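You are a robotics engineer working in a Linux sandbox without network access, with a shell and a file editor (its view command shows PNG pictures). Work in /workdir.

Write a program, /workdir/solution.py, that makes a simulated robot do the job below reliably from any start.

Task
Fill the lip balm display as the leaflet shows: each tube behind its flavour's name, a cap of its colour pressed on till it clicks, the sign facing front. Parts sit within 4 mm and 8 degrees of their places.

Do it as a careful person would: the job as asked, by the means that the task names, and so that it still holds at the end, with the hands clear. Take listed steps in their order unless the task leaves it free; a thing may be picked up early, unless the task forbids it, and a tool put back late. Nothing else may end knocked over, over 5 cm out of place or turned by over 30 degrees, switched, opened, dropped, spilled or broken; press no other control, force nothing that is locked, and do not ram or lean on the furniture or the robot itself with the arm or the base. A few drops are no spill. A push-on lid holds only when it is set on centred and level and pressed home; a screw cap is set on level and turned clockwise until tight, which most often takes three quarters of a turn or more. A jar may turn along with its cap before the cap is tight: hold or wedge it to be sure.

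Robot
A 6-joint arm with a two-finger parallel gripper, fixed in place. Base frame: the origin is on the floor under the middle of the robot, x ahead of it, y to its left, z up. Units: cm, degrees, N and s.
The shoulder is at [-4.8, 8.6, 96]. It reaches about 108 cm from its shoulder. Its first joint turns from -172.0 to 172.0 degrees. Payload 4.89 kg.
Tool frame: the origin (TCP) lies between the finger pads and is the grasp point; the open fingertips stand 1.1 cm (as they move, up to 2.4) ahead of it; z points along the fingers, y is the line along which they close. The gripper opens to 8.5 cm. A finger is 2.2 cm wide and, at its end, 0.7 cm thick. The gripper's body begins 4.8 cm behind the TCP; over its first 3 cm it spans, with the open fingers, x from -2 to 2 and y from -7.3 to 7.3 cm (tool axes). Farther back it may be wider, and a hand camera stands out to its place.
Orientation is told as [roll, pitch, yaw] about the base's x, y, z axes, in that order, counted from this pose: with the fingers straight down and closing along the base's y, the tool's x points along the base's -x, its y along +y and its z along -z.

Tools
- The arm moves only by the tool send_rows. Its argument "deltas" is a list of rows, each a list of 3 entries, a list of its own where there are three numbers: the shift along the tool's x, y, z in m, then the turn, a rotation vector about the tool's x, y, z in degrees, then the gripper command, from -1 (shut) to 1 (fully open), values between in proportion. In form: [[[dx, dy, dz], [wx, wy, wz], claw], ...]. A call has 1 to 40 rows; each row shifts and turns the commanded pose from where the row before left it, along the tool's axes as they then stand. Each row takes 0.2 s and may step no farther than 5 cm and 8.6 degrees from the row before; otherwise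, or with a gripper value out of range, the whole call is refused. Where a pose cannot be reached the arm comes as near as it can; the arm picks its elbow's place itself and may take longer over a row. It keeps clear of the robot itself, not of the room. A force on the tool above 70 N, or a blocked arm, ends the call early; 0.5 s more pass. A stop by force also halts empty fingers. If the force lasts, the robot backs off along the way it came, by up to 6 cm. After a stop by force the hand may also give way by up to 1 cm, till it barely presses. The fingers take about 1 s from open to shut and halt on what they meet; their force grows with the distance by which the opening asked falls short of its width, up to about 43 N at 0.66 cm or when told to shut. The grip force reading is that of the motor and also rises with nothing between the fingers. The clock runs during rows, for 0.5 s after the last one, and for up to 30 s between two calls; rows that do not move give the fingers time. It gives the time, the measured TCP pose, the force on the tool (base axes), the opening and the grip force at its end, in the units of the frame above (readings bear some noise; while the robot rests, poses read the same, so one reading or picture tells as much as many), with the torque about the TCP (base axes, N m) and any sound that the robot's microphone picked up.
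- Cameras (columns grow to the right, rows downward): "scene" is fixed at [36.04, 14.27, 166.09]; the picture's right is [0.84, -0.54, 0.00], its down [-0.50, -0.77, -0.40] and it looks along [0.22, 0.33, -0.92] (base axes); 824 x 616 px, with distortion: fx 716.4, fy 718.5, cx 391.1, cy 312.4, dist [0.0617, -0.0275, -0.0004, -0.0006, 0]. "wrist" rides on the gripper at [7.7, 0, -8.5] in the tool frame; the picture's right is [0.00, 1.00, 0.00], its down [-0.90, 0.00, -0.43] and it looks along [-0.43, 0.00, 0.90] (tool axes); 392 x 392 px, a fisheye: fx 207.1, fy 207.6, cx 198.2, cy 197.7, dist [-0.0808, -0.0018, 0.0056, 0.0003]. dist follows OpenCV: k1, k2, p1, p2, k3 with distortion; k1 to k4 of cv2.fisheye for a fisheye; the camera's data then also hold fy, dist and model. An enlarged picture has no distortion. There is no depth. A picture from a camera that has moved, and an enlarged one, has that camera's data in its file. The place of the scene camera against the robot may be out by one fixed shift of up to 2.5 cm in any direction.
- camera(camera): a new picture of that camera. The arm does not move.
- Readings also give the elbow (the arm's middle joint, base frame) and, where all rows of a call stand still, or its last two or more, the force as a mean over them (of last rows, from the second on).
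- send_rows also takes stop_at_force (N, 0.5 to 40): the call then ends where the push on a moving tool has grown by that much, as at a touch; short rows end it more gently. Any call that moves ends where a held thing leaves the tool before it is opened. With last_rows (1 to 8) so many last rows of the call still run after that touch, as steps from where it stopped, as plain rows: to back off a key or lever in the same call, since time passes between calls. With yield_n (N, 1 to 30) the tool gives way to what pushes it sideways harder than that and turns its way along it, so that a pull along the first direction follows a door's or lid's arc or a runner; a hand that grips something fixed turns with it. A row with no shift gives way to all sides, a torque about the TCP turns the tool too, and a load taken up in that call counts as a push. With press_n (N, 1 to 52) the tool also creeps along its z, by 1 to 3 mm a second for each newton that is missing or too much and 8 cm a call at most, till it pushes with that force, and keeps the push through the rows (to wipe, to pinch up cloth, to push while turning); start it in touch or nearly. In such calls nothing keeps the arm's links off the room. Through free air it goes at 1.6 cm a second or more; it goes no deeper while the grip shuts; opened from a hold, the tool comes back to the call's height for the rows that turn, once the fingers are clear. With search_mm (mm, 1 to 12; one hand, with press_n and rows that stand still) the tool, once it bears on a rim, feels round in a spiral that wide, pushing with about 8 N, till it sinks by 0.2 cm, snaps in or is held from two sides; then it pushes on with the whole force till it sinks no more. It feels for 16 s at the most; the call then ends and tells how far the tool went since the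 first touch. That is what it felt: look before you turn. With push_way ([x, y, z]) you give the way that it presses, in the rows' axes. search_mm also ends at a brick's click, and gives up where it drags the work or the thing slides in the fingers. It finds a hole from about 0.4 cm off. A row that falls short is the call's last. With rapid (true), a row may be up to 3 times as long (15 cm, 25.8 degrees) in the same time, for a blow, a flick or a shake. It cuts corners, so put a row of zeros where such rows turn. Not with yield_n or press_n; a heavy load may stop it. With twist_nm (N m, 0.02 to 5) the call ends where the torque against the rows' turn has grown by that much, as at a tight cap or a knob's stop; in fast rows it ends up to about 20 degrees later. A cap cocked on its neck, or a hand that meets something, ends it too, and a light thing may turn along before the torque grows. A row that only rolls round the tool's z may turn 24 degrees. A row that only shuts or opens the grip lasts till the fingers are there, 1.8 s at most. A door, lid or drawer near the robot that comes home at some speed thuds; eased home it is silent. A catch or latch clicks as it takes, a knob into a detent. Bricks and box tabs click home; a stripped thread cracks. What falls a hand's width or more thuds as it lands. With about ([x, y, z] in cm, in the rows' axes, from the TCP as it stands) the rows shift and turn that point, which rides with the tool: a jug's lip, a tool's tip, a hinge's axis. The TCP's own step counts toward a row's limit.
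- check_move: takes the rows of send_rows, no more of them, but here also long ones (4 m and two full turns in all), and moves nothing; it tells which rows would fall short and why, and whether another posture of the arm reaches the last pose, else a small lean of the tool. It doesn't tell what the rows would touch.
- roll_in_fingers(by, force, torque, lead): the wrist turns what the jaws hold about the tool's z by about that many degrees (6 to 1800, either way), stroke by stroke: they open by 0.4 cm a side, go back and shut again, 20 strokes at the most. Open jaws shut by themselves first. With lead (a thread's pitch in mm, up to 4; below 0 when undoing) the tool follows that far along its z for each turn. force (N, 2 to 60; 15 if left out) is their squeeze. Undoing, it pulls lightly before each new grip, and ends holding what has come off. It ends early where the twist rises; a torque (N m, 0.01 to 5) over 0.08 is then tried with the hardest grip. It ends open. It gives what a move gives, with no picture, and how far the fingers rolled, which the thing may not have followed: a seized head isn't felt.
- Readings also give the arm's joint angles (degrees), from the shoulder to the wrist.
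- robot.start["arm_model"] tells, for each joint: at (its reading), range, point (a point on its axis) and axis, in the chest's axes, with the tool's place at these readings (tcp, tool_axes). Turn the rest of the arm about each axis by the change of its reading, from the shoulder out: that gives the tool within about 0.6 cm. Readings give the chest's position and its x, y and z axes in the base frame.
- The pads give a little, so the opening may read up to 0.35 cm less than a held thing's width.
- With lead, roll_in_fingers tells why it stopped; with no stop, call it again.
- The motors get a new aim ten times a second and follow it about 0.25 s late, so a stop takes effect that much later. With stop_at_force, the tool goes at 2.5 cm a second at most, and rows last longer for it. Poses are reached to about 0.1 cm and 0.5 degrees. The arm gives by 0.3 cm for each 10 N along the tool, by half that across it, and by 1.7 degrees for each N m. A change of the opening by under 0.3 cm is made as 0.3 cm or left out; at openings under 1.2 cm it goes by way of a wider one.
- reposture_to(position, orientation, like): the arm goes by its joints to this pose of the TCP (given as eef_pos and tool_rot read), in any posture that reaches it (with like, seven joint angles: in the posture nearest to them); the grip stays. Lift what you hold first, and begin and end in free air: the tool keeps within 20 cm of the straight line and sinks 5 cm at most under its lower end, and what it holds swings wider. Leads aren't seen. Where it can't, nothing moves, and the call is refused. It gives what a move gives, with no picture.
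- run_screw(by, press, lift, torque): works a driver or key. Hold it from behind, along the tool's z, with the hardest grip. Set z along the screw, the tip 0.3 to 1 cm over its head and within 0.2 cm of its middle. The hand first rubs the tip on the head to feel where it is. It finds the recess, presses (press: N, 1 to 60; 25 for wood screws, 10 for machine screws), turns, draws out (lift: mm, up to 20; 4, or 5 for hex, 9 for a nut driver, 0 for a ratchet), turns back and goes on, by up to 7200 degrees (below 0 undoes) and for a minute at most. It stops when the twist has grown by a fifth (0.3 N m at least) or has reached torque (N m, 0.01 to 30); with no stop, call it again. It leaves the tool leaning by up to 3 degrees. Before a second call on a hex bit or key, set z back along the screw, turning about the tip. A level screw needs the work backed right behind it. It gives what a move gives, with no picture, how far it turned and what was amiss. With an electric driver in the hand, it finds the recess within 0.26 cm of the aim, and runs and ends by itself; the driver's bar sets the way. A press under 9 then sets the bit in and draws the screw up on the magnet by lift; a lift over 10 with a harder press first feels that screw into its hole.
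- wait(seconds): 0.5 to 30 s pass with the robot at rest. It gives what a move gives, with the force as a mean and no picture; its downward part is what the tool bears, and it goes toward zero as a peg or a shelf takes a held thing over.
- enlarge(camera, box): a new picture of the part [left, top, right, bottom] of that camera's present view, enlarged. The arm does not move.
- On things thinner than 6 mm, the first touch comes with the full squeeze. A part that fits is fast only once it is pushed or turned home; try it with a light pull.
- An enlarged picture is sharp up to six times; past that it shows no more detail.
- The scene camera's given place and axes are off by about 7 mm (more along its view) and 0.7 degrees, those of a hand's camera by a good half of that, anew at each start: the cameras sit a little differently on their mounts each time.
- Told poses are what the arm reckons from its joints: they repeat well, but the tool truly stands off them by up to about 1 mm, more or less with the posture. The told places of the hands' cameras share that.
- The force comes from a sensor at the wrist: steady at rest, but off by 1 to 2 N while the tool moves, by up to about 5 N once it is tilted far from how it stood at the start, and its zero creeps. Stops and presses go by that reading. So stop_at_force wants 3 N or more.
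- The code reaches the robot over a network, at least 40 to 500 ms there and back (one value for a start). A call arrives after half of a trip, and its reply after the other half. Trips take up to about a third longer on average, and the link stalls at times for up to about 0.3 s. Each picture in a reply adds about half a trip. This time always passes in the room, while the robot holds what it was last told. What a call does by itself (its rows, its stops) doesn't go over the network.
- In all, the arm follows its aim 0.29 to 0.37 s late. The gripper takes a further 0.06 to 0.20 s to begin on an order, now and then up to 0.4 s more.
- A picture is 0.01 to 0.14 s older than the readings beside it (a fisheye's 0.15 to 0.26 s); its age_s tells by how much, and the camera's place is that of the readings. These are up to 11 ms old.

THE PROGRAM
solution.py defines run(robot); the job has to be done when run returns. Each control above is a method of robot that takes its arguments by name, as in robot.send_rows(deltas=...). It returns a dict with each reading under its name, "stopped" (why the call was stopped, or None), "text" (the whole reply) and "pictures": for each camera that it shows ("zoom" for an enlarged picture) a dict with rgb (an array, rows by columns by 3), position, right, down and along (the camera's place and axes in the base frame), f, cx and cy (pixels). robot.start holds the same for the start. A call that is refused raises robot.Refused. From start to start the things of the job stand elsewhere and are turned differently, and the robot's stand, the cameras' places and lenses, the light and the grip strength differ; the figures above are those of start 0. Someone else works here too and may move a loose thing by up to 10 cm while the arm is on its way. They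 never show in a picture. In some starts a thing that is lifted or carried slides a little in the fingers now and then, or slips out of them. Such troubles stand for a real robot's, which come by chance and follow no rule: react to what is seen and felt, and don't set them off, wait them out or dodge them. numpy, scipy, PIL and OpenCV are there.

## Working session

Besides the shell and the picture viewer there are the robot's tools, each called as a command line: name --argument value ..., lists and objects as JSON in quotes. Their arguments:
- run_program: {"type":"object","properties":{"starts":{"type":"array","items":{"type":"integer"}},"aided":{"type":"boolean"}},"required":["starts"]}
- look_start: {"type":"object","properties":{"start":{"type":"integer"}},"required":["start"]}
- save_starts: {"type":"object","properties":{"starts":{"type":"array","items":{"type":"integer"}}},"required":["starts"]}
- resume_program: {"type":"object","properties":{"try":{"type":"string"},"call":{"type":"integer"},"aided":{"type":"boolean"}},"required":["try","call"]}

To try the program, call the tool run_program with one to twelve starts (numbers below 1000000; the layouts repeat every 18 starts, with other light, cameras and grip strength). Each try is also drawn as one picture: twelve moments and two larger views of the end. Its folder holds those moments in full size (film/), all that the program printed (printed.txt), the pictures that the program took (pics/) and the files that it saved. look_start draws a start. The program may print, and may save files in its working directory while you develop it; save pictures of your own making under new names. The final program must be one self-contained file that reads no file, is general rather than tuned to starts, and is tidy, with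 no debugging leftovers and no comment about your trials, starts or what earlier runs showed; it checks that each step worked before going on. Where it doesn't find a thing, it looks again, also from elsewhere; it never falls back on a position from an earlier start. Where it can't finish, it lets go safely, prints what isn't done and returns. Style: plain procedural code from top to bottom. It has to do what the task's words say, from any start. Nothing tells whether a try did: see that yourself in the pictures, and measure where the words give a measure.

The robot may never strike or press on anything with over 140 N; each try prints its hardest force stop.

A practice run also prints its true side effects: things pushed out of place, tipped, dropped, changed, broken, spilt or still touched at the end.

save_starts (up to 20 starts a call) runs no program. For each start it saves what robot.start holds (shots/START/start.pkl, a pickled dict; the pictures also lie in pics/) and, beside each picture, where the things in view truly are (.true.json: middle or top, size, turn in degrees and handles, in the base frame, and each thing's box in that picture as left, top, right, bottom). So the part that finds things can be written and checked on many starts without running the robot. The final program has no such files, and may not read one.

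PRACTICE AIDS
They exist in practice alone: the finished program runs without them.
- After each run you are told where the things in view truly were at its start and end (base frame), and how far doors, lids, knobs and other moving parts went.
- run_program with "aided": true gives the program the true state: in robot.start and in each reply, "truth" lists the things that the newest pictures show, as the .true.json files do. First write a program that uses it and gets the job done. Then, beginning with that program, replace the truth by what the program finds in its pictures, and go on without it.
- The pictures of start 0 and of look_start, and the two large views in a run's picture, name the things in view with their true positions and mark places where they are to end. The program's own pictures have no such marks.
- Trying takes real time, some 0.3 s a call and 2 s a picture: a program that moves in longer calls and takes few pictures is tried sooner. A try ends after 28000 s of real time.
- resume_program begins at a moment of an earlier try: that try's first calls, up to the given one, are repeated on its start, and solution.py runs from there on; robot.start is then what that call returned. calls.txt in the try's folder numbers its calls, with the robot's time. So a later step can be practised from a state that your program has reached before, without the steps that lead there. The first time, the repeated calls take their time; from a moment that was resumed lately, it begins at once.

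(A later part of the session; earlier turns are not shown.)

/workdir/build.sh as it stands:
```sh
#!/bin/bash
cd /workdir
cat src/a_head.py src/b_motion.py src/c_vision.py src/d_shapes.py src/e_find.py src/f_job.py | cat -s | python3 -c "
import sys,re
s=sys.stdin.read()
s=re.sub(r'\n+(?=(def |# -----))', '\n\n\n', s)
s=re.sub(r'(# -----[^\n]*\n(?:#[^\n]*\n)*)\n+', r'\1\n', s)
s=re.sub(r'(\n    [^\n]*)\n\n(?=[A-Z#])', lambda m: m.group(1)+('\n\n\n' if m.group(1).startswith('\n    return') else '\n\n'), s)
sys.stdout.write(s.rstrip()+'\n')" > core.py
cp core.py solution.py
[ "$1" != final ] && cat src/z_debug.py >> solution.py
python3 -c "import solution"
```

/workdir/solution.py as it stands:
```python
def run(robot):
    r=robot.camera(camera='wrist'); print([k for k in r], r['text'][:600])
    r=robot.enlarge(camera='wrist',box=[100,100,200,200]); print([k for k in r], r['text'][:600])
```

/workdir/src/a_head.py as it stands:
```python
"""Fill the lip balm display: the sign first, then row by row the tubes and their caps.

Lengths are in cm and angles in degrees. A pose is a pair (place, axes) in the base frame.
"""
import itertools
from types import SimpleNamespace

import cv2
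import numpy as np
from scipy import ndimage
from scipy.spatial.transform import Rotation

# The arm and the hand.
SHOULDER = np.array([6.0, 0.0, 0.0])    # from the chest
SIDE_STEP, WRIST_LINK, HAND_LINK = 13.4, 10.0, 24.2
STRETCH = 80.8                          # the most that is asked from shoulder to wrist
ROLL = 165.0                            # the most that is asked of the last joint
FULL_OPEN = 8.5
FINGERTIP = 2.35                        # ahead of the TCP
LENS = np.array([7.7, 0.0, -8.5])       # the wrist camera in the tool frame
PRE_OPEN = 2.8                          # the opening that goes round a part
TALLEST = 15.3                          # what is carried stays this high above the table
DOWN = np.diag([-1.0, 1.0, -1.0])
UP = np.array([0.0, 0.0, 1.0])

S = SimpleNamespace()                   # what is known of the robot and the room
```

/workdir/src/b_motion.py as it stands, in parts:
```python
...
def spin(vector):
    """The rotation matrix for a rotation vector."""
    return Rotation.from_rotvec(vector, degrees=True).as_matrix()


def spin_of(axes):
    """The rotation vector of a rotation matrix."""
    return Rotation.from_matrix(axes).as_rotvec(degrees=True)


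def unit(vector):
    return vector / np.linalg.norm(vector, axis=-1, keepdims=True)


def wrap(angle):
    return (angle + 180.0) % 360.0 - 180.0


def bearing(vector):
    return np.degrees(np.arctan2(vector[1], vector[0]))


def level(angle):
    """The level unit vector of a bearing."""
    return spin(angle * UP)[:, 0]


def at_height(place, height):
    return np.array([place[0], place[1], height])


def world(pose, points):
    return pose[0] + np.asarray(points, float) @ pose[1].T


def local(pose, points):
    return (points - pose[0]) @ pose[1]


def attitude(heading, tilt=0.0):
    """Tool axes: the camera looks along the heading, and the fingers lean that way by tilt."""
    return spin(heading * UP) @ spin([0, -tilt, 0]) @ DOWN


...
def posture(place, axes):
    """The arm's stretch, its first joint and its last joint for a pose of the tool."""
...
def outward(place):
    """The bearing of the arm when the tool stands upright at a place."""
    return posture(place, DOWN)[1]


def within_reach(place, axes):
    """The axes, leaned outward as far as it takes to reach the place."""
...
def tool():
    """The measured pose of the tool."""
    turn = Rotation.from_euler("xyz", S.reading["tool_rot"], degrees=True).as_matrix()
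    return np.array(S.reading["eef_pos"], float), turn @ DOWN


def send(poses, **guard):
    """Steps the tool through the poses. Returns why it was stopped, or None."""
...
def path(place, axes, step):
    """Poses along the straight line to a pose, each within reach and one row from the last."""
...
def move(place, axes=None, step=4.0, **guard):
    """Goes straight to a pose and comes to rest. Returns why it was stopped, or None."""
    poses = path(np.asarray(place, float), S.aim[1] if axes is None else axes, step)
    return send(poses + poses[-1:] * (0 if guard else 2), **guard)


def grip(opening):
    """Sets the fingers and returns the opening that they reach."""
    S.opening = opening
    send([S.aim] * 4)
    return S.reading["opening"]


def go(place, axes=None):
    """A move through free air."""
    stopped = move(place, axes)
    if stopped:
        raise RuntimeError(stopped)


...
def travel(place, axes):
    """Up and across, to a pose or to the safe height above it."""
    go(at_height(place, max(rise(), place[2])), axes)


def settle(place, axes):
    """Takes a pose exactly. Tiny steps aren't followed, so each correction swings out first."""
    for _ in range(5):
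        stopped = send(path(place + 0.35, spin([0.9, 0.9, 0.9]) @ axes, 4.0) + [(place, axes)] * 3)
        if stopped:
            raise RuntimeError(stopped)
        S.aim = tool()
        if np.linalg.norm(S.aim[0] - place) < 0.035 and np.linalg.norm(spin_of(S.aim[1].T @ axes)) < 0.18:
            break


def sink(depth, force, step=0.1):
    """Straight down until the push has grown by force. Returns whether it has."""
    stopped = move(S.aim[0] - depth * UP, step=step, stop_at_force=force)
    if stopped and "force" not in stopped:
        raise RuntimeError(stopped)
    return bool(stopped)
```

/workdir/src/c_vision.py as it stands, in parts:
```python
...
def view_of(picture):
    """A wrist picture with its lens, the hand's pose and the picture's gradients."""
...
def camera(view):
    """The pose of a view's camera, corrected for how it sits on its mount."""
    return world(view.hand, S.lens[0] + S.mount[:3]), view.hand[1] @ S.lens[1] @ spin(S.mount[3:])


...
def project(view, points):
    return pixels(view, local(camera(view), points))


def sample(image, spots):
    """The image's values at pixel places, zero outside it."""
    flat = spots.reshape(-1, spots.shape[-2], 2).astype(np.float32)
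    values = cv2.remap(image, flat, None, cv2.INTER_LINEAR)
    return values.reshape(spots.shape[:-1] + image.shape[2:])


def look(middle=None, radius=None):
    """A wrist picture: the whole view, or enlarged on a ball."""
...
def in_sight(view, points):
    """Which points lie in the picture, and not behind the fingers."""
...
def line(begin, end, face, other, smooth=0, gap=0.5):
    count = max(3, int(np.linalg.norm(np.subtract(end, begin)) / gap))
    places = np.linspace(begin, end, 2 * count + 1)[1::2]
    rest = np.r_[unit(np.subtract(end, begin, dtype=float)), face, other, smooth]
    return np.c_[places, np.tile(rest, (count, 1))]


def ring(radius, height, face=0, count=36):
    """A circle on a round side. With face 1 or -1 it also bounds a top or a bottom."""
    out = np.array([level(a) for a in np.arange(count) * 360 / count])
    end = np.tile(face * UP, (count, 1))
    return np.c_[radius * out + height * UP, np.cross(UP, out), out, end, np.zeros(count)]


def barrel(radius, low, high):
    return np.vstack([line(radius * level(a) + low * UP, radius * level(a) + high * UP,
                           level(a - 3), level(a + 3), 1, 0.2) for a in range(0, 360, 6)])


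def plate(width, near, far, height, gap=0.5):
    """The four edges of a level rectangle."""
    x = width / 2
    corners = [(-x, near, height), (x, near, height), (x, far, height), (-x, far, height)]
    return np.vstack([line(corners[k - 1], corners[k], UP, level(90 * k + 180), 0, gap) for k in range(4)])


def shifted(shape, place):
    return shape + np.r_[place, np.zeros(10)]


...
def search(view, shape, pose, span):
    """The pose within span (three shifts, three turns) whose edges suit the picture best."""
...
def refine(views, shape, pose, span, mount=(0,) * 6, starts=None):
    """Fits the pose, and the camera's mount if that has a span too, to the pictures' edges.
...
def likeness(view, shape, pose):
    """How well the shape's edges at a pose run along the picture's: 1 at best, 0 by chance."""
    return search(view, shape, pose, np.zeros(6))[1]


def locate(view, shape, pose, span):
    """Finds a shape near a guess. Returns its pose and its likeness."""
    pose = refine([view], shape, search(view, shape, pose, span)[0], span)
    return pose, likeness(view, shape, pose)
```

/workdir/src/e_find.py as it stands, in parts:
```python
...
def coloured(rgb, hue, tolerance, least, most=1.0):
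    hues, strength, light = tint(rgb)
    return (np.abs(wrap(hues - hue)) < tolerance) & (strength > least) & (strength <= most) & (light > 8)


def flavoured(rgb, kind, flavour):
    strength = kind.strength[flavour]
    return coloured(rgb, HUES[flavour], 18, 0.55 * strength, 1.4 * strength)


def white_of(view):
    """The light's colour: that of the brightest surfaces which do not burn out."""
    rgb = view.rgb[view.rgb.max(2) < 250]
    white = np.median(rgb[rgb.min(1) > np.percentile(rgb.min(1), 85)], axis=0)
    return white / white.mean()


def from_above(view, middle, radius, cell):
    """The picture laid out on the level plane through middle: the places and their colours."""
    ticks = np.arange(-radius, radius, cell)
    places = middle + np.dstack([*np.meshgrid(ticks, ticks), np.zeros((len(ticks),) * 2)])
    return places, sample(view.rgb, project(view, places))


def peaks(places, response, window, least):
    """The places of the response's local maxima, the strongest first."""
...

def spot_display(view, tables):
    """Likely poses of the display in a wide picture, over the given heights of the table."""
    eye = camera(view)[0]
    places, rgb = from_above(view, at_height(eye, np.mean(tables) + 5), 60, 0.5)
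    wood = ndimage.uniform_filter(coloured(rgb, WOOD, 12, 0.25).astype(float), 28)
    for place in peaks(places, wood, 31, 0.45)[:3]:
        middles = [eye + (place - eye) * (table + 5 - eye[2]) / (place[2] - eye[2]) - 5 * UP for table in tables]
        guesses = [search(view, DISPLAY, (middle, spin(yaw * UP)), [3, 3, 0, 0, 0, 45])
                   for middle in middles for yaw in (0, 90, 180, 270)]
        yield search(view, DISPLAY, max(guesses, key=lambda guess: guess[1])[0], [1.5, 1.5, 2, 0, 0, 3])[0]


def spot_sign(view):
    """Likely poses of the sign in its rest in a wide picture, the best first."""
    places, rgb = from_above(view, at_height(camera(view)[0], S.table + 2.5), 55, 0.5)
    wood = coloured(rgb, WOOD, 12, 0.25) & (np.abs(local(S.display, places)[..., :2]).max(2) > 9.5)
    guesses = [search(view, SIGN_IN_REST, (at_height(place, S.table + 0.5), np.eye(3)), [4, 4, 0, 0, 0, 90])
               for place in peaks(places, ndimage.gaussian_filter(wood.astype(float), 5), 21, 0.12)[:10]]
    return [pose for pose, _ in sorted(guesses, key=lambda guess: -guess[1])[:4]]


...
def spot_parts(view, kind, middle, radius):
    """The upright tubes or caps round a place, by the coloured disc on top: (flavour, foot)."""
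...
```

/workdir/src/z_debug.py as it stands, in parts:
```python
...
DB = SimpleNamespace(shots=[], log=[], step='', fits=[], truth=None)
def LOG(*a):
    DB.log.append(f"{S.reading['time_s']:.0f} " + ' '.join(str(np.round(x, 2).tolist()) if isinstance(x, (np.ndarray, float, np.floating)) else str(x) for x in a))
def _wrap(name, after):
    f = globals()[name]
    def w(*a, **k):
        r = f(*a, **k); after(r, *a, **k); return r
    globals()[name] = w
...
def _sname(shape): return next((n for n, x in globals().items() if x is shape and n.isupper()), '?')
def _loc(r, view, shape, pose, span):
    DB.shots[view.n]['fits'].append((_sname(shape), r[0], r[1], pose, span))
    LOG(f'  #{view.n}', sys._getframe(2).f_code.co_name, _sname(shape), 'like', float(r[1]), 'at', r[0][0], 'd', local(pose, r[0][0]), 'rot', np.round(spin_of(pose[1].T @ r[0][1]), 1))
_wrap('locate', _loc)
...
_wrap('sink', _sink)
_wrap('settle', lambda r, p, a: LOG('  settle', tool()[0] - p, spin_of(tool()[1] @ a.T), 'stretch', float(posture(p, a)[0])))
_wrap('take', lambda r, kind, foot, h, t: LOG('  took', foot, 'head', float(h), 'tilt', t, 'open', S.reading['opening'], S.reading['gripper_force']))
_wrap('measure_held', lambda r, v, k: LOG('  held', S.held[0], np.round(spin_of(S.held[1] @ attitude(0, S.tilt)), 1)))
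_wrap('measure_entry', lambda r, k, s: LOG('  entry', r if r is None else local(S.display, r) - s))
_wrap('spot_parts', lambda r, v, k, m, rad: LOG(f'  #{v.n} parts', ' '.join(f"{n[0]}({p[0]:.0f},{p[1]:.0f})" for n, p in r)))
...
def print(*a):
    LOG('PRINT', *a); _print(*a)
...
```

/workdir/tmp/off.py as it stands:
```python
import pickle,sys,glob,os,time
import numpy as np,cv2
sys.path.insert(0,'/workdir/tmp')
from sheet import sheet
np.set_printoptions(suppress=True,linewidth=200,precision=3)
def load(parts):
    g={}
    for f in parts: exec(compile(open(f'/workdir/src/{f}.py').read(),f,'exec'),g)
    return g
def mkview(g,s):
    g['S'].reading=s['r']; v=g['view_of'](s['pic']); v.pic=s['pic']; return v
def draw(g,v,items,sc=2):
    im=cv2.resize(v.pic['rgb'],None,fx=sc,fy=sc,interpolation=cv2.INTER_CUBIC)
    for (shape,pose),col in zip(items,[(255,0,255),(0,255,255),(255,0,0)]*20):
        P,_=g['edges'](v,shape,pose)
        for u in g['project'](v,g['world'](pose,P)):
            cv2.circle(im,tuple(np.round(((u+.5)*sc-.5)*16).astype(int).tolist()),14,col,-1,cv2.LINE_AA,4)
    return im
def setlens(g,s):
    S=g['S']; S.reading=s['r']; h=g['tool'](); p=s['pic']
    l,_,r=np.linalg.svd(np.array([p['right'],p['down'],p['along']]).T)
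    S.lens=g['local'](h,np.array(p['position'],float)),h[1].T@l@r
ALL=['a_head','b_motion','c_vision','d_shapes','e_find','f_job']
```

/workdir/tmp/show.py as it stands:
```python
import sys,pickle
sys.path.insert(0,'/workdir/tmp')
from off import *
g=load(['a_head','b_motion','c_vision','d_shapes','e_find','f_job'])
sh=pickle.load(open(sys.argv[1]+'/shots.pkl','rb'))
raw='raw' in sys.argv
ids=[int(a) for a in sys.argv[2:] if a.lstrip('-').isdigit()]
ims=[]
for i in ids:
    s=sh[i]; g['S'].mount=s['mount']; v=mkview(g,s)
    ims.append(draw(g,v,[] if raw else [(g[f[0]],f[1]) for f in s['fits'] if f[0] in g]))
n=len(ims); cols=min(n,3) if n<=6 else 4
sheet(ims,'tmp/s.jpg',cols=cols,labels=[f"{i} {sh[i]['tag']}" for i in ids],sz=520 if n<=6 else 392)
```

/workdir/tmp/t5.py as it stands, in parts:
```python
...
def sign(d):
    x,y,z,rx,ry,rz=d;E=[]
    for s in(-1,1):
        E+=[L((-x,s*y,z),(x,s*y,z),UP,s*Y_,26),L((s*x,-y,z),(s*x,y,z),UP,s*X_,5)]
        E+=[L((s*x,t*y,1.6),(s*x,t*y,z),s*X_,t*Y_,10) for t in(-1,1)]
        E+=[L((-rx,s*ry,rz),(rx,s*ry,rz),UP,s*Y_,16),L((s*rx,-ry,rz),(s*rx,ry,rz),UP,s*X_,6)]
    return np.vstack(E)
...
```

View /workdir/tmp/s.jpg

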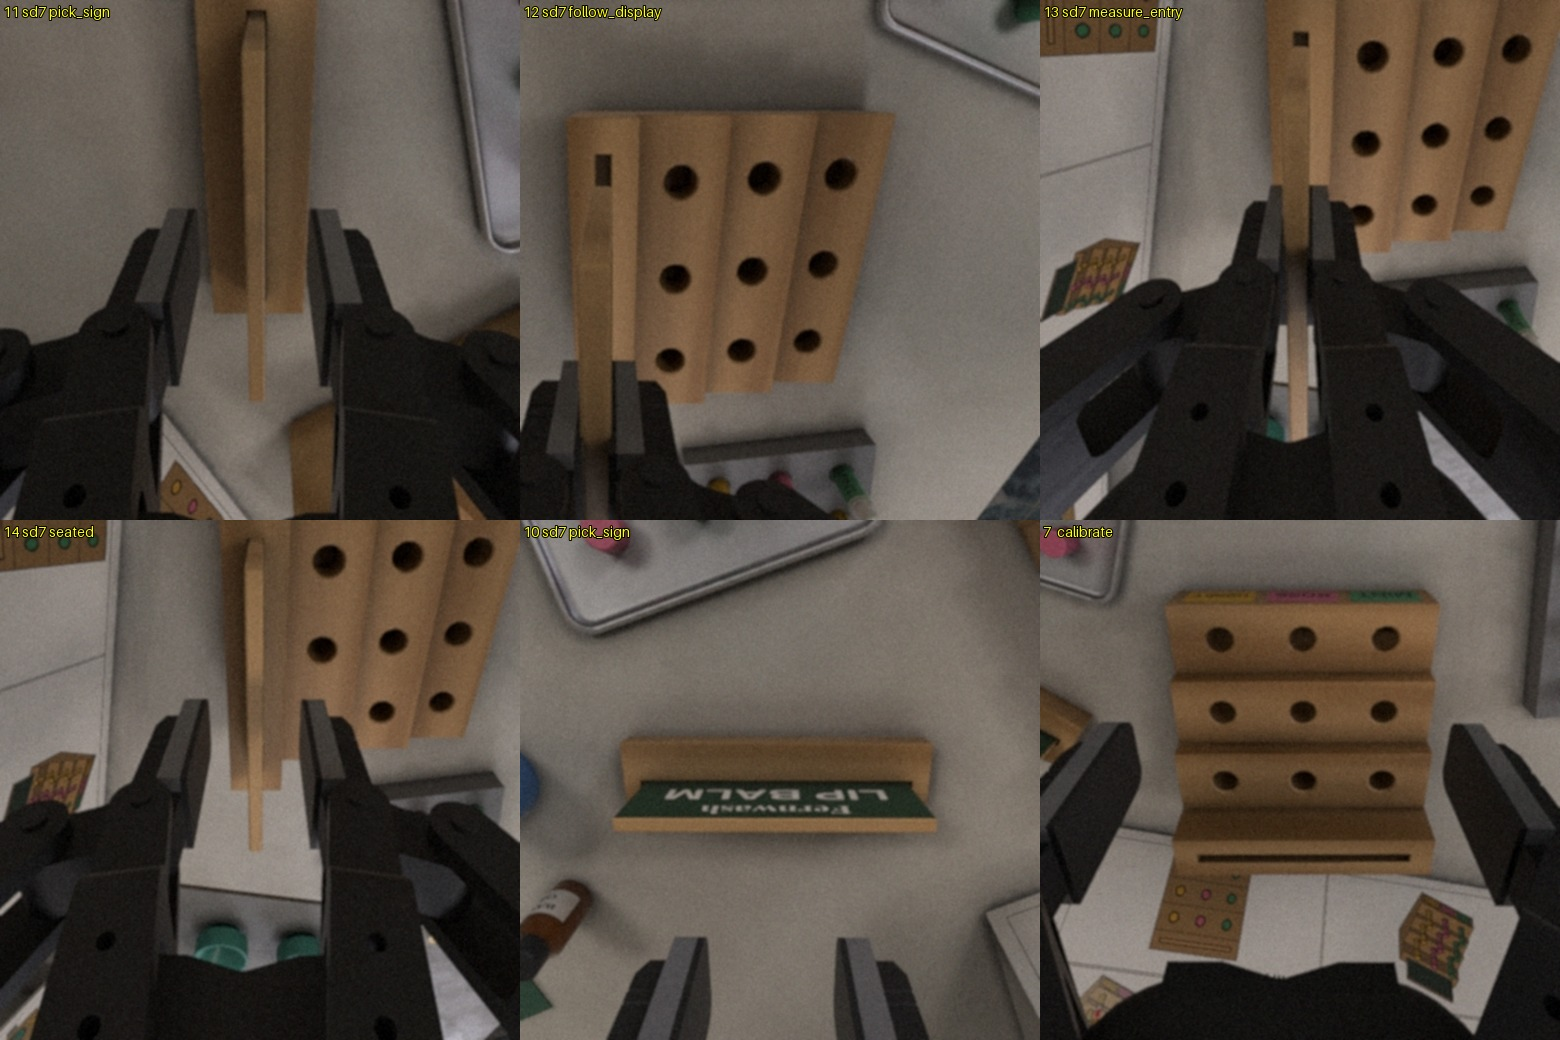

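```bash
cd /workdir; cat > src/d_shapes.py <<'E'
def board(length, thickness, low, high):
    """The top and the upright edges of a standing board."""
    corners = [(x * length / 2, y * thickness / 2, x, y) for x in (-1, 1) for y in (-1, 1)]
    return np.vstack([plate(length, -thickness / 2, thickness / 2, high, 0.25)]
                     + [line((x, y, low), (x, y, high), (a, 0, 0), (0, b, 0), 0, 0.4) for x, y, a, b in corners])


# The display stands on its origin, with x to the right and y to the back as a customer sees it.
ROWS = [(2.9, 5.8), (-1.5, 4.6), (-5.9, 3.4)]       # y and height, in the order of the leaflet
COLUMNS = [-5.0, 0.0, 5.0]
SLOT = np.array([0.0, 6.6, 8.5])
STEPS = np.vstack([plate(16.0, y - 2.2, y + 2.2, z, 1.0) for y, z in ROWS]
                  + [plate(16.0, 5.1, 8.1, 8.5, 1.0), shifted(plate(13.2, -0.35, 0.35, 0.0, 0.3), SLOT)])
DISPLAY = np.vstack([STEPS] + [shifted(ring(0.82, -0.07, 1, 20), [x, y, z]) for y, z in ROWS for x in COLUMNS])
HOLE = np.vstack([ring(0.82, -0.1, 1, 60), ring(0.925, 0.0, 1, 60)])

# Each part stands on its origin. The sign faces its own -y.
TUBE_HEAD = np.vstack([ring(0.582, 6.2, 1), ring(0.658, 6.138), barrel(0.658, 5.0, 6.0), barrel(0.79, 2.2, 4.7)]
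                      + [ring(0.79, z) for z in (4.885, 4.662, 4.527, 4.393)])
TUBE = np.vstack([TUBE_HEAD, barrel(0.79, 0.8, 2.2), ring(0.77, 0.0, -1)] + [ring(0.79, z) for z in (1.215, 1.345, 1.475)])
CAP = np.vstack([ring(0.731, 1.8, 1, 48), ring(0.791, 1.69, 0, 48), ring(0.79, -0.03, -1, 48), barrel(0.79, 0.1, 1.6)])
SIGN = board(13.0, 0.57, 1.7, 7.0)
SIGN_IN_REST = np.vstack([SIGN, plate(15.0, -2.25, 2.25, 1.3)])

HUES = {"mint": 148, "rose": 338, "honey": 44}      # left to right in the leaflet
WOOD = 31

# shape, standing and top: its edges in the fingers, on its stand and from afar.
# tips: how high above its foot the fingertips hold it. depth: how far it goes in or on.
TUBES = SimpleNamespace(name="tube", shape=TUBE, standing=TUBE_HEAD, top=ring(0.62, 6.17, 1, 20),
                        height=6.2, width=1.55, length=0.0, tips=3.2, aside=0.0, depth=2.0,
                        disc=0.58, strength={"mint": 0.22, "rose": 0.23, "honey": 0.37})
CAPS = SimpleNamespace(name="cap", shape=CAP, standing=CAP, top=ring(0.77, 1.75, 1, 20),
                       height=1.8, width=1.55, length=0.0, tips=0.45, aside=0.0, depth=1.3,
                       disc=0.79, strength={"mint": 0.48, "rose": 0.47, "honey": 0.75})
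SIGNS = SimpleNamespace(name="sign", shape=SIGN, standing=SIGN, top=plate(13.0, -0.285, 0.285, 7.0),
                        height=7.0, width=0.6, length=12.4, tips=4.0, aside=2.0, depth=1.6)
E
cat > src/f_job.py <<'E'

# ---------------------------------------------------------------- what stands in the way
# A block reaches down from its top: (top middle, axes, half length, half width, rounding).

def on_display(x, y, z):
    return world(S.display, [x, y, z])


def display_blocks(pose):
    blocks = [(world(pose, [0, y, z]), pose[1], 8.0, 2.2, 0.0) for y, z in ROWS]
    blocks.append((world(pose, SLOT), pose[1], 8.0, 1.5, 0.0))
    return blocks + [(world(pose, seat + kind.height * UP), pose[1], kind.length / 2, 0.0, kind.width / 2)
                     for kind, seat in S.fitted]


def clearance(points, blocks):
    """How far each point lies outside all blocks."""
    gaps = []
    for top, axes, length, width, rounding in blocks:
        x, y, z = np.moveaxis(local((top, axes), points), -1, 0)
        beside = np.hypot(np.maximum(np.abs(x) - length, 0), np.maximum(np.abs(y) - width, 0)) - rounding
        gaps.append(np.maximum(beside, z))
    return np.min(gaps, axis=0)


def display_shape(view, pose):
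    """Those edges of the display and of the parts in it that nothing on it hides."""
    shape = np.vstack([DISPLAY] + [shifted(kind.top, seat) for kind, seat in S.fitted])
    points = world(pose, shape[:, :3])[:, None]
    rays = points + unit(camera(view)[0] - points) * np.arange(0.4, 10, 0.4)[:, None]
    return shape[clearance(rays, display_blocks(pose)).min(1) > 0]


# ---------------------------------------------------------------- getting to know the table

def overlook(middle, aside=0.0):
    """Takes the camera high above a place."""
    heading = outward(middle)
    away = at_height(middle + aside * level(heading + 90) - S.shoulder, 0)
    place = S.shoulder + unit(away) * np.clip(np.linalg.norm(away), 40, 76)
    travel(at_height(place, S.table + 36), attitude(outward(place)))


def locate_display(guess, span):
    view = look(world(guess, 6 * UP), 12.5)
    return locate(view, display_shape(view, guess), guess, span)


def find_display(near, doubt):
    """Searches for the display from above a place and from its sides. doubt: of the table's height."""
    for aside in (0, 18, -18, 40, -40):
        overlook(near, aside)
        view = look()
        if S.white is None:
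            S.white = white_of(view)
        for guess in spot_display(view, doubt):
            pose, like = locate_display(guess, [1, 1, 0.2 + doubt / 3, 0, 0, 3])
            if like > 0.42:
                S.display, S.table = pose, pose[0][2]
                return
    raise LookupError("the display was not found")


def follow_display():
    """Measures the display anew. Returns False if it had been moved."""
    pose, like = locate_display(S.display, [0.6, 0.6, 0.1, 0, 0, 2])
    if like > 0.38:
        S.display = pose
        return True
    find_display(S.display[0], 0)
    return False


def front_view():
    """A pose over the display's front edge, from which the camera looks toward its back."""
    place = on_display(0, -8, 18)
    return place, attitude(outward(place) + np.clip(wrap(bearing(S.display[1][:, 1]) - outward(place)), -160, 160))


def viewpoints():
    """Poses round the display that differ in heading, lean and distance."""
    middle = on_display(0, 0, 4.5)
    heading = outward(middle)
    for turn, sideways, forward, distance in ((0, 0, 8, 36), (75, 25, 10, 27), (-75, -25, 10, 27), (0, 0, 35, 25)):
        axes = spin(sideways * level(heading) + forward * level(heading - 90)) @ attitude(heading + turn)
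        for _ in range(3):
            place = middle - axes @ (LENS + distance * unit(np.array([-0.15, 0, 1])))
            axes = within_reach(place, axes)
        yield at_height(place, max(place[2], S.table + 18)), axes
    yield front_view()


def calibrate():
    """Works out how the wrist camera sits on its mount. Returns a view of the display's front."""
    for _ in range(4):
        views, starts = [], []
        for place, axes in viewpoints():
            travel(place, axes)
            views.append(look(on_display(0, 0, 5), 12))
            starts.append(locate(views[-1], DISPLAY, S.display, [1.8, 1.8, 1.5, 0, 0, 2.5])[0])
        pose = refine(views, DISPLAY, S.display, [2, 2, 2, 0, 0, 3], [0.7] * 6, starts)
        if min(likeness(view, DISPLAY, pose) for view in views) > 0.45:
            S.display, S.table = pose, pose[0][2]
            return views[-1]
        S.mount = np.zeros(6)
        find_display(S.display[0], 2)
    raise LookupError("the pictures of the display do not agree")


def centre_on_fingers():
    """Corrects the camera's mount sideways, so that the two pads show evenly about the TCP."""
    half = grip(PRE_OPEN) / 2
    pads = np.vstack([line((1.1, side * (half + y), -1), (1.1, side * (half + y), 2), (1, 0, 0), (1, 0, 0), 0, 0.1)
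                      for side in (-1, 1) for y in (0.15, 0.64)])
    view = look(world(tool(), [1.1, 0, 0.5]), 4)
    view.opening = FULL_OPEN
    pose, like = locate(view, pads, view.hand, [0, 0.25, 0, 0, 0, 0])
    if like > 0.4:
        S.mount[:3] -= local(view.hand, pose[0])


def read_labels(view):
    """The columns' flavours, by the colours of the name labels or else as the leaflet has them."""
    patch = np.array(list(itertools.product(np.linspace(-1.8, 1.8, 13), [-8.1], np.linspace(1.1, 2.3, 5))))
    flavours = []
    for x in COLUMNS:
        rgb = sample(view.rgb, project(view, world(S.display, patch + [x, 0, 0])))
        flavours.append(max(HUES, key=lambda flavour: coloured(rgb, HUES[flavour], 16, 0.22).mean()))
    return flavours if len(set(flavours)) == 3 else list(HUES)


def find_sign():
    """Searches for the sign round the display."""
    for aside in (0, -18, 18, -35, 35):
        overlook(S.display[0], aside)
        for guess in spot_sign(look()):
            view = look(world(guess, 3.5 * UP), 10)
            pose, like = locate(view, SIGN_IN_REST, guess, [1, 1, 0.4, 0, 0, 4])
            if like > 0.45 and likeness(view, SIGN, pose) > 0.5:
                return pose
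    raise LookupError("the sign was not found")


def printed_side(view, pose):
    """-1 if the print is on the -y side of a sign at this pose, else 1, by the side in view."""
    side = np.sign(local(pose, camera(view)[0])[1])
    face = np.array(list(itertools.product(np.linspace(-6, 6, 25), [0.3 * side], np.linspace(2.2, 6.6, 9))))
    plain = coloured(sample(view.rgb, project(view, world(pose, face))), WOOD, 15, 0.25).mean() > 0.4
    return -side if plain else side


def survey(kind, flavour, attempt):
    """The middle of the largest group of parts round the display that has the flavour, or None.

    A part counts if it shows at the same place from two sides, which a picture of one does not.
    """
    heading, aside = outward(S.display[0]), (0, 14, -14)[attempt]
    stand = S.display[0] - 12 * level(heading)
    overlook(stand, aside)
    seen, wide = [], look()
    for turn in range(30 * attempt, 360, 60):
        middle = on_display(0, 0, 4) + (22 + 8 * attempt) * level(heading + turn)
        if in_sight(wide, middle[None])[0]:
            seen += [part for part in spot_parts(look(middle, 17), kind, middle, 20)
                     if all(np.linalg.norm(part[1] - other[1]) > 1.5 for other in seen)]
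    groups = [np.array([foot for _, foot in seen if np.linalg.norm(foot - place) < 11])
              for name, place in seen if name == flavour]
    for group in sorted(groups, key=len, reverse=True)[:3]:
        middle = group.mean(0)
        overlook(middle)
        again = [part for part in spot_parts(look(middle + kind.height * UP, 13), kind, middle, 14)
                 if np.linalg.norm(group - part[1], axis=1).min() < 0.9]
        if any(name == flavour for name, _ in again):
            return np.mean([foot for _, foot in again], axis=0)
    return None


# ---------------------------------------------------------------- planning a grasp

def grasp(kind, foot, heading, tilt):
    """The pose of the tool that holds a part standing upright on foot."""
    lean, axes = np.sin(np.radians(tilt)), attitude(heading, tilt)
    tips = foot + (kind.tips + 1.1 * lean) * UP + (0.7 * lean - kind.aside) * level(heading)
    return tips - FINGERTIP * axes[:, 2], axes


def hand_points():
    """Points on the outline of the fingers, the gripper's body and the camera, in the tool frame."""
    half = PRE_OPEN / 2
    profile = np.array([(1.1, half + 0.7, FINGERTIP), (1.1, half + 1.5, 1.1), (1.4, half + 1.6, -1.4),
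                        (2.0, half + 3.4, -2.0), (2.0, 7.3, -4.8), (4.0, 7.3, -8.0)])
    sides = [np.c_[np.full(25, a * x), np.linspace(-y, y, 25), np.full(25, z)] for x, y, z in profile for a in (-1, 0, 1)]
    return np.vstack(sides + [LENS + list(itertools.product(np.arange(-2, 2.1, 0.5), (-1.5, 0, 1.5), [1.0]))])


def effort(kind, foot, heading, tilt, blocks):
    """What speaks against a grasp: reach, the last joint's range, tight room and a blocked view."""
    place, axes = grasp(kind, foot, heading, tilt)
    stretch, _, last = posture(place + (kind.depth + 3.5) * UP, axes)
    eye = world((place + (kind.depth + 3) * UP, axes), LENS)
    sight = np.linspace(eye, foot + (kind.depth + 0.3) * UP, 30)[:-5]
    return (abs(last) / 100 + tilt / 12 + max(0, stretch - 78) / 3 + 20 * max(0, stretch - STRETCH + 0.3)
            + 100 * (abs(last) > ROLL) + 10 * max(0, 0.8 - clearance(world((place, axes), HAND), blocks).min())
            + 4 * max(0, 0.5 - clearance(sight, blocks).min()))


def best_heading(kind, foot, tilt, blocks):
    """The least effort of holding a round part at a place with this tilt, and its heading."""
    headings = bearing(S.display[1][:, 0]) + np.arange(0, 360, 15)
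    return min((effort(kind, foot, heading, tilt, blocks), heading) for heading in headings)


HAND = hand_points()
TILTS = (0, 5, 10, 15, 20, 25, 30)


# ---------------------------------------------------------------- picking

def take(kind, foot, heading, tilt, flip=0):
    """Closes the fingers on a standing part and lifts it. flip: the heading against the part's x."""
    place, axes = grasp(kind, foot, heading, tilt)
    settle(at_height(place, S.aim[0][2]), axes, FINGERTIP, 0.08)
    if sink(S.aim[0][2] - place[2], 8, 0.4):
        raise RuntimeError(f"the fingers met something on the way to a {kind.name}")
    send([S.aim] * 2)
    hand = tool()
    if abs(grip(0.0) - kind.width) > 0.3:
        grip(PRE_OPEN)
        raise RuntimeError(f"the fingers missed a {kind.name}")
    S.held = local(hand, foot) * [1, 0, 1], hand[1].T @ spin((heading - flip) * UP)
    S.tilt = tilt
    go(S.aim[0] + 2.5 * UP, step=0.8)


def pick_sign(seat):
    """Takes the sign by its top edge, in a grasp that also suits the slot."""
    pose = find_sign()
    side = np.sign(local(pose, S.shoulder)[1])
    travel(world(pose, [0, 0, 20]), attitude(bearing(-side * pose[1][:, 1])))
    view = look(world(pose, 3.5 * UP), 10)
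    pose, like = locate(view, SIGN, pose, [1, 1, 0.3, 0, 0, 4])
    if like < 0.45:
        raise RuntimeError("the sign is no longer where it was")
    if printed_side(view, pose) > 0:
        pose = pose[0], pose[1] @ spin(180 * UP)
    yaw, blocks = bearing(pose[1][:, 0]), display_blocks(S.display)
    _, flip, tilt = min((effort(SIGNS, pose[0], yaw + flip, tilt, blocks)
                         + effort(SIGNS, on_display(*seat), bearing(S.display[1][:, 0]) + flip, tilt, blocks), flip, tilt)
                        for flip in (0, 180) for tilt in TILTS)
    hover(*grasp(SIGNS, pose[0] + 5 * UP, yaw + flip, tilt))
    pose, like = locate(look(world(pose, 5 * UP), 7.5), SIGN, pose, [0.3, 0.3, 0.1, 0, 0, 1.5])
    if like < 0.45:
        raise RuntimeError("the sign is no longer where it was")
    take(SIGNS, pose[0], bearing(pose[1][:, 0]) + flip, tilt, flip)


def parts_in_stock(kind, flavour):
    """Looks closely at where the parts of a kind stand, and searches the table if the flavour isn't there."""
    for attempt in range(4):
        middle = S.stock.get(kind.name)
        if middle is not None:
            travel(middle + 3 * level(outward(middle)) + (kind.height + 15) * UP, attitude(outward(middle)))
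            parts = spot_parts(look(middle + kind.height * UP, 11), kind, middle, 13)
            if any(name == flavour for name, _ in parts):
                return parts
        if attempt < 3:
            S.stock[kind.name] = survey(kind, flavour, attempt)
    raise LookupError(f"no {flavour} {kind.name} was found")


def pick_round(kind, flavour, seat):
    """Takes a tube or a cap of a flavour, in a grasp that also suits its seat."""
    parts, blocks = parts_in_stock(kind, flavour), display_blocks(S.display)
    foot = min((place for name, place in parts if name == flavour), key=lambda place: np.linalg.norm(place - S.shoulder))
    around = blocks + [(place + kind.height * UP, np.eye(3), 0.0, 0.0, 0.8) for _, place in parts if place is not foot]
    plans = []
    for tilt in TILTS:
        cost, heading = best_heading(kind, foot, tilt, around)
        plans.append((cost + best_heading(kind, on_display(*seat), tilt, blocks)[0], heading, tilt))
    _, heading, tilt = min(plans)
    hover(*grasp(kind, foot + (kind.height - kind.tips + 2.2) * UP, heading, tilt))
    view = look(foot + (kind.height - 1) * UP, 2.6)
    (foot, _), like = locate(view, kind.standing, (foot, np.eye(3)), [0.7, 0.7, 0.3, 0, 0, 0])
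    top = sample(view.rgb, project(view, foot + ring(0.3, kind.height)[:, :3]))
    if like < 0.38 or flavoured(top, kind, flavour).mean() < 0.6:
        raise RuntimeError(f"the {flavour} {kind.name} is no longer where it was")
    take(kind, foot, heading, tilt)


# ---------------------------------------------------------------- placing

def holding(foot, heading):
    """The pose of the tool at which the held part stands upright on foot."""
    axes = spin(heading * UP) @ S.held[1].T
    return foot - axes @ S.held[0], axes


def held_foot():
    return world(tool(), S.held[0])


def measure_held(view, kind):
    """Measures how the part sits in the fingers. A slide has to show clearly to be believed."""
    guess = world(view.hand, S.held[0]), view.hand[1] @ S.held[1]
    pose, like = locate(view, kind.shape, guess, [0.08, 0.03, 0.04, 0, 0.3, 0])
    if like < 0.5:
        slid = [locate(view, kind.shape, (world(guess, drop * UP), guess[1]), [0.8, 0.03, 0.07, 0, 10, 0])
                for drop in np.arange(-1.2, 0.35, 0.15)]
        pose, like = max(slid + [(pose, like + 0.1)], key=lambda found: found[1])
    if like > 0.35:
        S.held = local(view.hand, pose[0]), view.hand[1].T @ pose[1]


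def measure_entry(kind, seat):
    """From above a seat, measures the held part and the mouth that it has to meet."""
    entry = on_display(*seat) + kind.depth * UP
    if kind is SIGNS:
        view = look(entry + 4 * UP, 8)
        pose, like = locate(view, display_shape(view, S.display), S.display, [0.3, 0.3, 0.05, 0, 0, 0.5])
        if like > 0.35:
            S.display = pose
        entry = on_display(*seat) + kind.depth * UP
    elif kind is TUBES:
        view = look(entry + 4.6 * UP, 4.2)
        (entry, _), like = locate(view, HOLE, (entry, S.display[1]), [0.3, 0.3, 0.02, 0, 0, 0])
        measure_held(view, kind)
    else:
        view = look(entry + 1.5 * UP, 3.4)
        pose, like = locate(view, TUBE_HEAD, (entry - TUBES.height * UP, S.display[1]), [0.4, 0.4, 0.04, 1, 1, 0])
        entry = world(pose, TUBES.height * UP)
        measure_held(view, kind)
    return entry if like > (0.5 if kind is CAPS else 0.35) else None


def approach(kind, seat):
    """Carries the part to above its seat, following the display. Returns its turn against that."""
    for _ in range(3):
        foot, yaw = on_display(*seat), bearing(S.display[1][:, 0])
        heading = yaw if kind is SIGNS else best_heading(kind, foot, S.tilt, display_blocks(S.display))[1]
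        travel(*holding(foot, heading))
        if follow_display():
            return heading - yaw
    raise RuntimeError("the display does not stay in its place")


def insert(kind, seat):
    """Sets the held part into or onto its seat, trying again where it lands on the rim."""
    turn = approach(kind, seat)
    for miss in [(0, 0)] * 2 + [(0.08, 0), (-0.08, 0), (0, 0.06), (0, -0.06), (0.16, 0), (-0.16, 0)]:
        go(*holding(on_display(*seat) + (kind.depth + 3.4) * UP, bearing(S.display[1][:, 0]) + turn))
        entry = measure_entry(kind, seat)
        if entry is None:
            turn = approach(kind, seat)
            continue
        heading = bearing(S.display[1][:, 0]) + turn
        settle(*holding(entry + spin(heading * UP) @ [*miss, 0.35], heading), S.held[0][2], 0.035)
        S.heard = ""
        sink(kind.depth + 0.7, 4)
        if kind is not CAPS and 0.3 < entry[2] - held_foot()[2] < kind.depth - 0.25:
            sink(kind.depth, 9)
        if entry[2] - held_foot()[2] > kind.depth / 2:
            if kind is CAPS and "snap" not in S.heard:
                sink(1.6, 26)
            return
        go(S.aim[0] + 1.0 * UP)
    raise RuntimeError(f"the {kind.name} would not go home")


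def release():
    grip(PRE_OPEN)
    S.held = None


def seated(kind, seat):
    """Whether a part stands in its seat."""
    foot = on_display(*seat)
    if kind is SIGNS:
        travel(*front_view())
    else:
        go(S.aim[0] + (kind.height - kind.tips + 2.2) * UP)
    view = look(foot + (kind.height - 1) * UP, 9 if kind is SIGNS else 2.6)
    pose, like = locate(view, kind.standing, (foot, S.display[1]), [0.4, 0.4, 0.3, 2, 2, 0])
    return like > 0.42 and np.linalg.norm(world(pose, kind.height * UP) - foot - kind.height * UP) < 0.45


def fit(kind, flavour, seat):
    """Fetches one part and seats it. Returns whether it sits."""
    for _ in range(5):
        try:
            if S.held is None:
                grip(PRE_OPEN)
                pick_sign(seat) if kind is SIGNS else pick_round(kind, flavour, seat)
            insert(kind, seat)
            release()
            return seated(kind, seat)
        except RuntimeError as trouble:
            print(f"{flavour} {kind.name}: {trouble}")
            if S.held is not None and abs(S.reading["opening"] - kind.width) > 0.3:
                release()
    return False


def begin(robot):
    """Takes in the start, and returns the place that the scene camera looks at."""
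    start, wrist, scene = robot.start, *(robot.start["pictures"][name] for name in ("wrist", "scene"))
    S.robot, S.reading, S.heard, S.opening = robot, start, "", FULL_OPEN
    S.aim, S.held, S.white, S.mount, S.stock, S.fitted = tool(), None, None, np.zeros(6), {}, []
    S.shoulder = np.array(start["chest position"]) + SHOULDER
    S.table = S.shoulder[2] - 21
    S.fisheye = view_of(wrist)
    axes = Rotation.from_matrix(np.array([wrist["right"], wrist["down"], wrist["along"]]).T).as_matrix()
    S.lens = local(S.aim, wrist["position"]), S.aim[1].T @ axes
    return scene["position"] + scene["along"] * (S.table + 10 - scene["position"][2]) / scene["along"][2]


def run(robot):
    find_display(begin(robot), 4)
    flavours = read_labels(calibrate())
    centre_on_fingers()
    steps = [(SIGNS, "display", SLOT - SIGNS.depth * UP)]
    for y, z in ROWS:
        for kind, height in ((TUBES, z - TUBES.depth), (CAPS, z - TUBES.depth + TUBES.height - CAPS.depth)):
            steps += [(kind, flavour, np.array([x, y, height])) for x, flavour in zip(COLUMNS, flavours)]
    for kind, flavour, seat in steps:
        S.fitted = [part for part in S.fitted if np.any(part[1][:2] != seat[:2])]
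        if not fit(kind, flavour, seat):
            print("not seated", kind.name, seat)
            return
        S.fitted.append((kind, seat))
    overlook(S.display[0])
E
python3 - <<'E'
def sub(f,a,b,n=1):
    s=open(f).read(); assert a in s,(f,a); open(f,'w').write(s.replace(a,b) if n==0 else s.replace(a,b,n))
sub('src/b_motion.py','''def go(place, axes=None):
    """A move through free air."""
    stopped = move(place, axes)''','''def go(place, axes=None, step=4.0):
    """A move through free air."""
    stopped = move(place, axes, step)''')
s=open('src/b_motion.py').read()
a=s.index('def settle'); b=s.index('def sink')
s=s[:a]+'''def hover(place, axes):
    """Up, across and down to a pose."""
    travel(place, axes)
    go(place, axes)


def settle(place, axes, ahead, tolerance):
    """Brings the point that far ahead of the TCP exactly over its aim.

    Tiny steps aren't followed, so each correction swings out first.
    """
    for attempt in range(10):
        stopped = send(path(place + 0.35, spin([0.9, 0.9, 0.9]) @ axes, 4.0) + [(place, axes)] * 3)
        if stopped:
            raise RuntimeError(stopped)
        S.aim = tool()
        miss = world(S.aim, ahead * UP) - world((place, axes), ahead * UP)
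        if np.hypot(*miss[:2]) < tolerance + 0.003 * attempt and np.linalg.norm(spin_of(S.aim[1].T @ axes)) < 0.45:
            break


'''+s[b:]
open('src/b_motion.py','w').write(s)
s=open('src/e_find.py').read()
a=s.index('def spot_display'); b=s.index('def spot_sign')
s=s[:a]+'''def spot_display(view, doubt):
    """Likely poses of the display in a wide picture. doubt: of the table's height."""
    eye = camera(view)[0]
    places, rgb = from_above(view, at_height(eye, S.table + 5), 60, 0.5)
    wood = ndimage.uniform_filter(coloured(rgb, WOOD, 12, 0.25).astype(float), 28)
    shape = np.vstack([DISPLAY] + [shifted(kind.top, seat) for kind, seat in S.fitted])
    for place in peaks(places, wood, 31, 0.35)[:3]:
        middles = [place + (place - eye) * up / (place[2] - eye[2]) - 5 * UP for up in {-doubt, 0, doubt}]
        guesses = [search(view, shape, (middle, spin(yaw * UP)), [3, 3, 0, 0, 0, 45])
                   for middle in middles for yaw in (0, 90, 180, 270)]
        yield search(view, shape, max(guesses, key=lambda guess: guess[1])[0], [1.5, 1.5, doubt / 2, 0, 0, 3])[0]


'''+s[b:]
open('src/e_find.py','w').write(s)
sub('src/z_debug.py',"_wrap('settle', lambda r, p, a: LOG('  settle', tool()[0] - p, spin_of(tool()[1] @ a.T), 'stretch', float(posture(p, a)[0])))",
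"_wrap('settle', lambda r, p, a, h, t: LOG('  settle', world(tool(), h * UP) - world((p, a), h * UP), spin_of(tool()[1] @ a.T), 'stretch', float(posture(p, a)[0])))")
sub('src/z_debug.py',"lambda r, kind, foot, h, t: LOG('  took'","lambda r, kind, foot, h, t, *f: LOG('  took'")
sub('src/z_debug.py',"""    DB.shots[view.n]['fits'].append((_sname(shape), r[0], r[1], pose, span))
""","""    DB.shots[view.n]['fits'].append((_sname(shape) if _sname(shape) != '?' else shape, r[0], r[1], pose, span))
    if span[4] == 10: return
""")
sub('src/z_debug.py',"_wrap('measure_held', lambda r, v, k: LOG('  held', S.held[0], np.round(spin_of(S.held[1] @ attitude(0, S.tilt)), 1)))",
"""def _true_held():
    t = [x for x in DB.truth or [] if 'middle' in x and np.linalg.norm(np.array(x['middle']) - tool()[0]) < 5]
    return [(x['name'], np.round(local(tool(), np.array(x['middle'])), 1).tolist()) for x in t]
_wrap('measure_held', lambda r, v, k: LOG('  held', S.held[0], np.round(spin_of(S.held[1] @ attitude(0, S.tilt)), 1), _true_held()))
_wrap('centre_on_fingers', lambda r: LOG('  mount', S.mount))""")
sub('src/z_debug.py',"LOG('  entry', r if r is None else local(S.display, r) - s)","LOG('  entry', r if r is None else (np.round(r, 2).tolist(), np.round(local(S.display, r) - s, 2).tolist()), _true_held() if k is SIGNS else '')")
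sub('tmp/show.py',"[(g[f[0]],f[1]) for f in s['fits'] if f[0] in g]","[(g[f[0]] if isinstance(f[0],str) else f[0],f[1]) for f in s['fits'] if f[4][4]!=10]")
sub('tmp/show.py',"raw='raw'","setlens(g,sh[0]); raw='raw'")
E
./build.sh; python3 - <<'E'
import pickle
s=pickle.load(open('/workdir/runs/010_start25/shots.pkl','rb'))
print(s[23]['truth'][:3])
E
```

```text
[{'name': 'lip balm display', 'centre': [66.3, 39.9, 78.2], 'size': [16.0, 16.2, 8.5], 'yaw': -79.0, 'tilt': 0, 'foot_top_z': [74.0, 82.5]}, {'name': 'mint lip balm', 'centre': [54.4, 60.1, 77.6], 'size': [1.5, 1.5, 6.2], 'yaw': -70.0, 'tilt': 0, 'foot_top_z': [74.5, 80.7]}, {'name': 'mint lip balm', 'centre': [68.0, 45.4, 86.0], 'size': [1.5, 1.5, 6.2], 'yaw': -35.0, 'tilt': 1, 'foot_top_z': [82.8, 89.1]}]
```

```bash
cd /workdir; python3 - <<'E'
s=open('src/z_debug.py').read()
s=s.replace("if 'middle' in x and np.linalg.norm(np.array(x['middle'])","if 'centre' in x and np.linalg.norm(np.array(x['centre'])").replace("np.array(x['middle'])), 1).tolist()) for","np.array(x['centre'])), 1).tolist(), x.get('tilt')) for")
open('src/z_debug.py','w').write(s)
E
./build.sh
```

```text
(no output)
```

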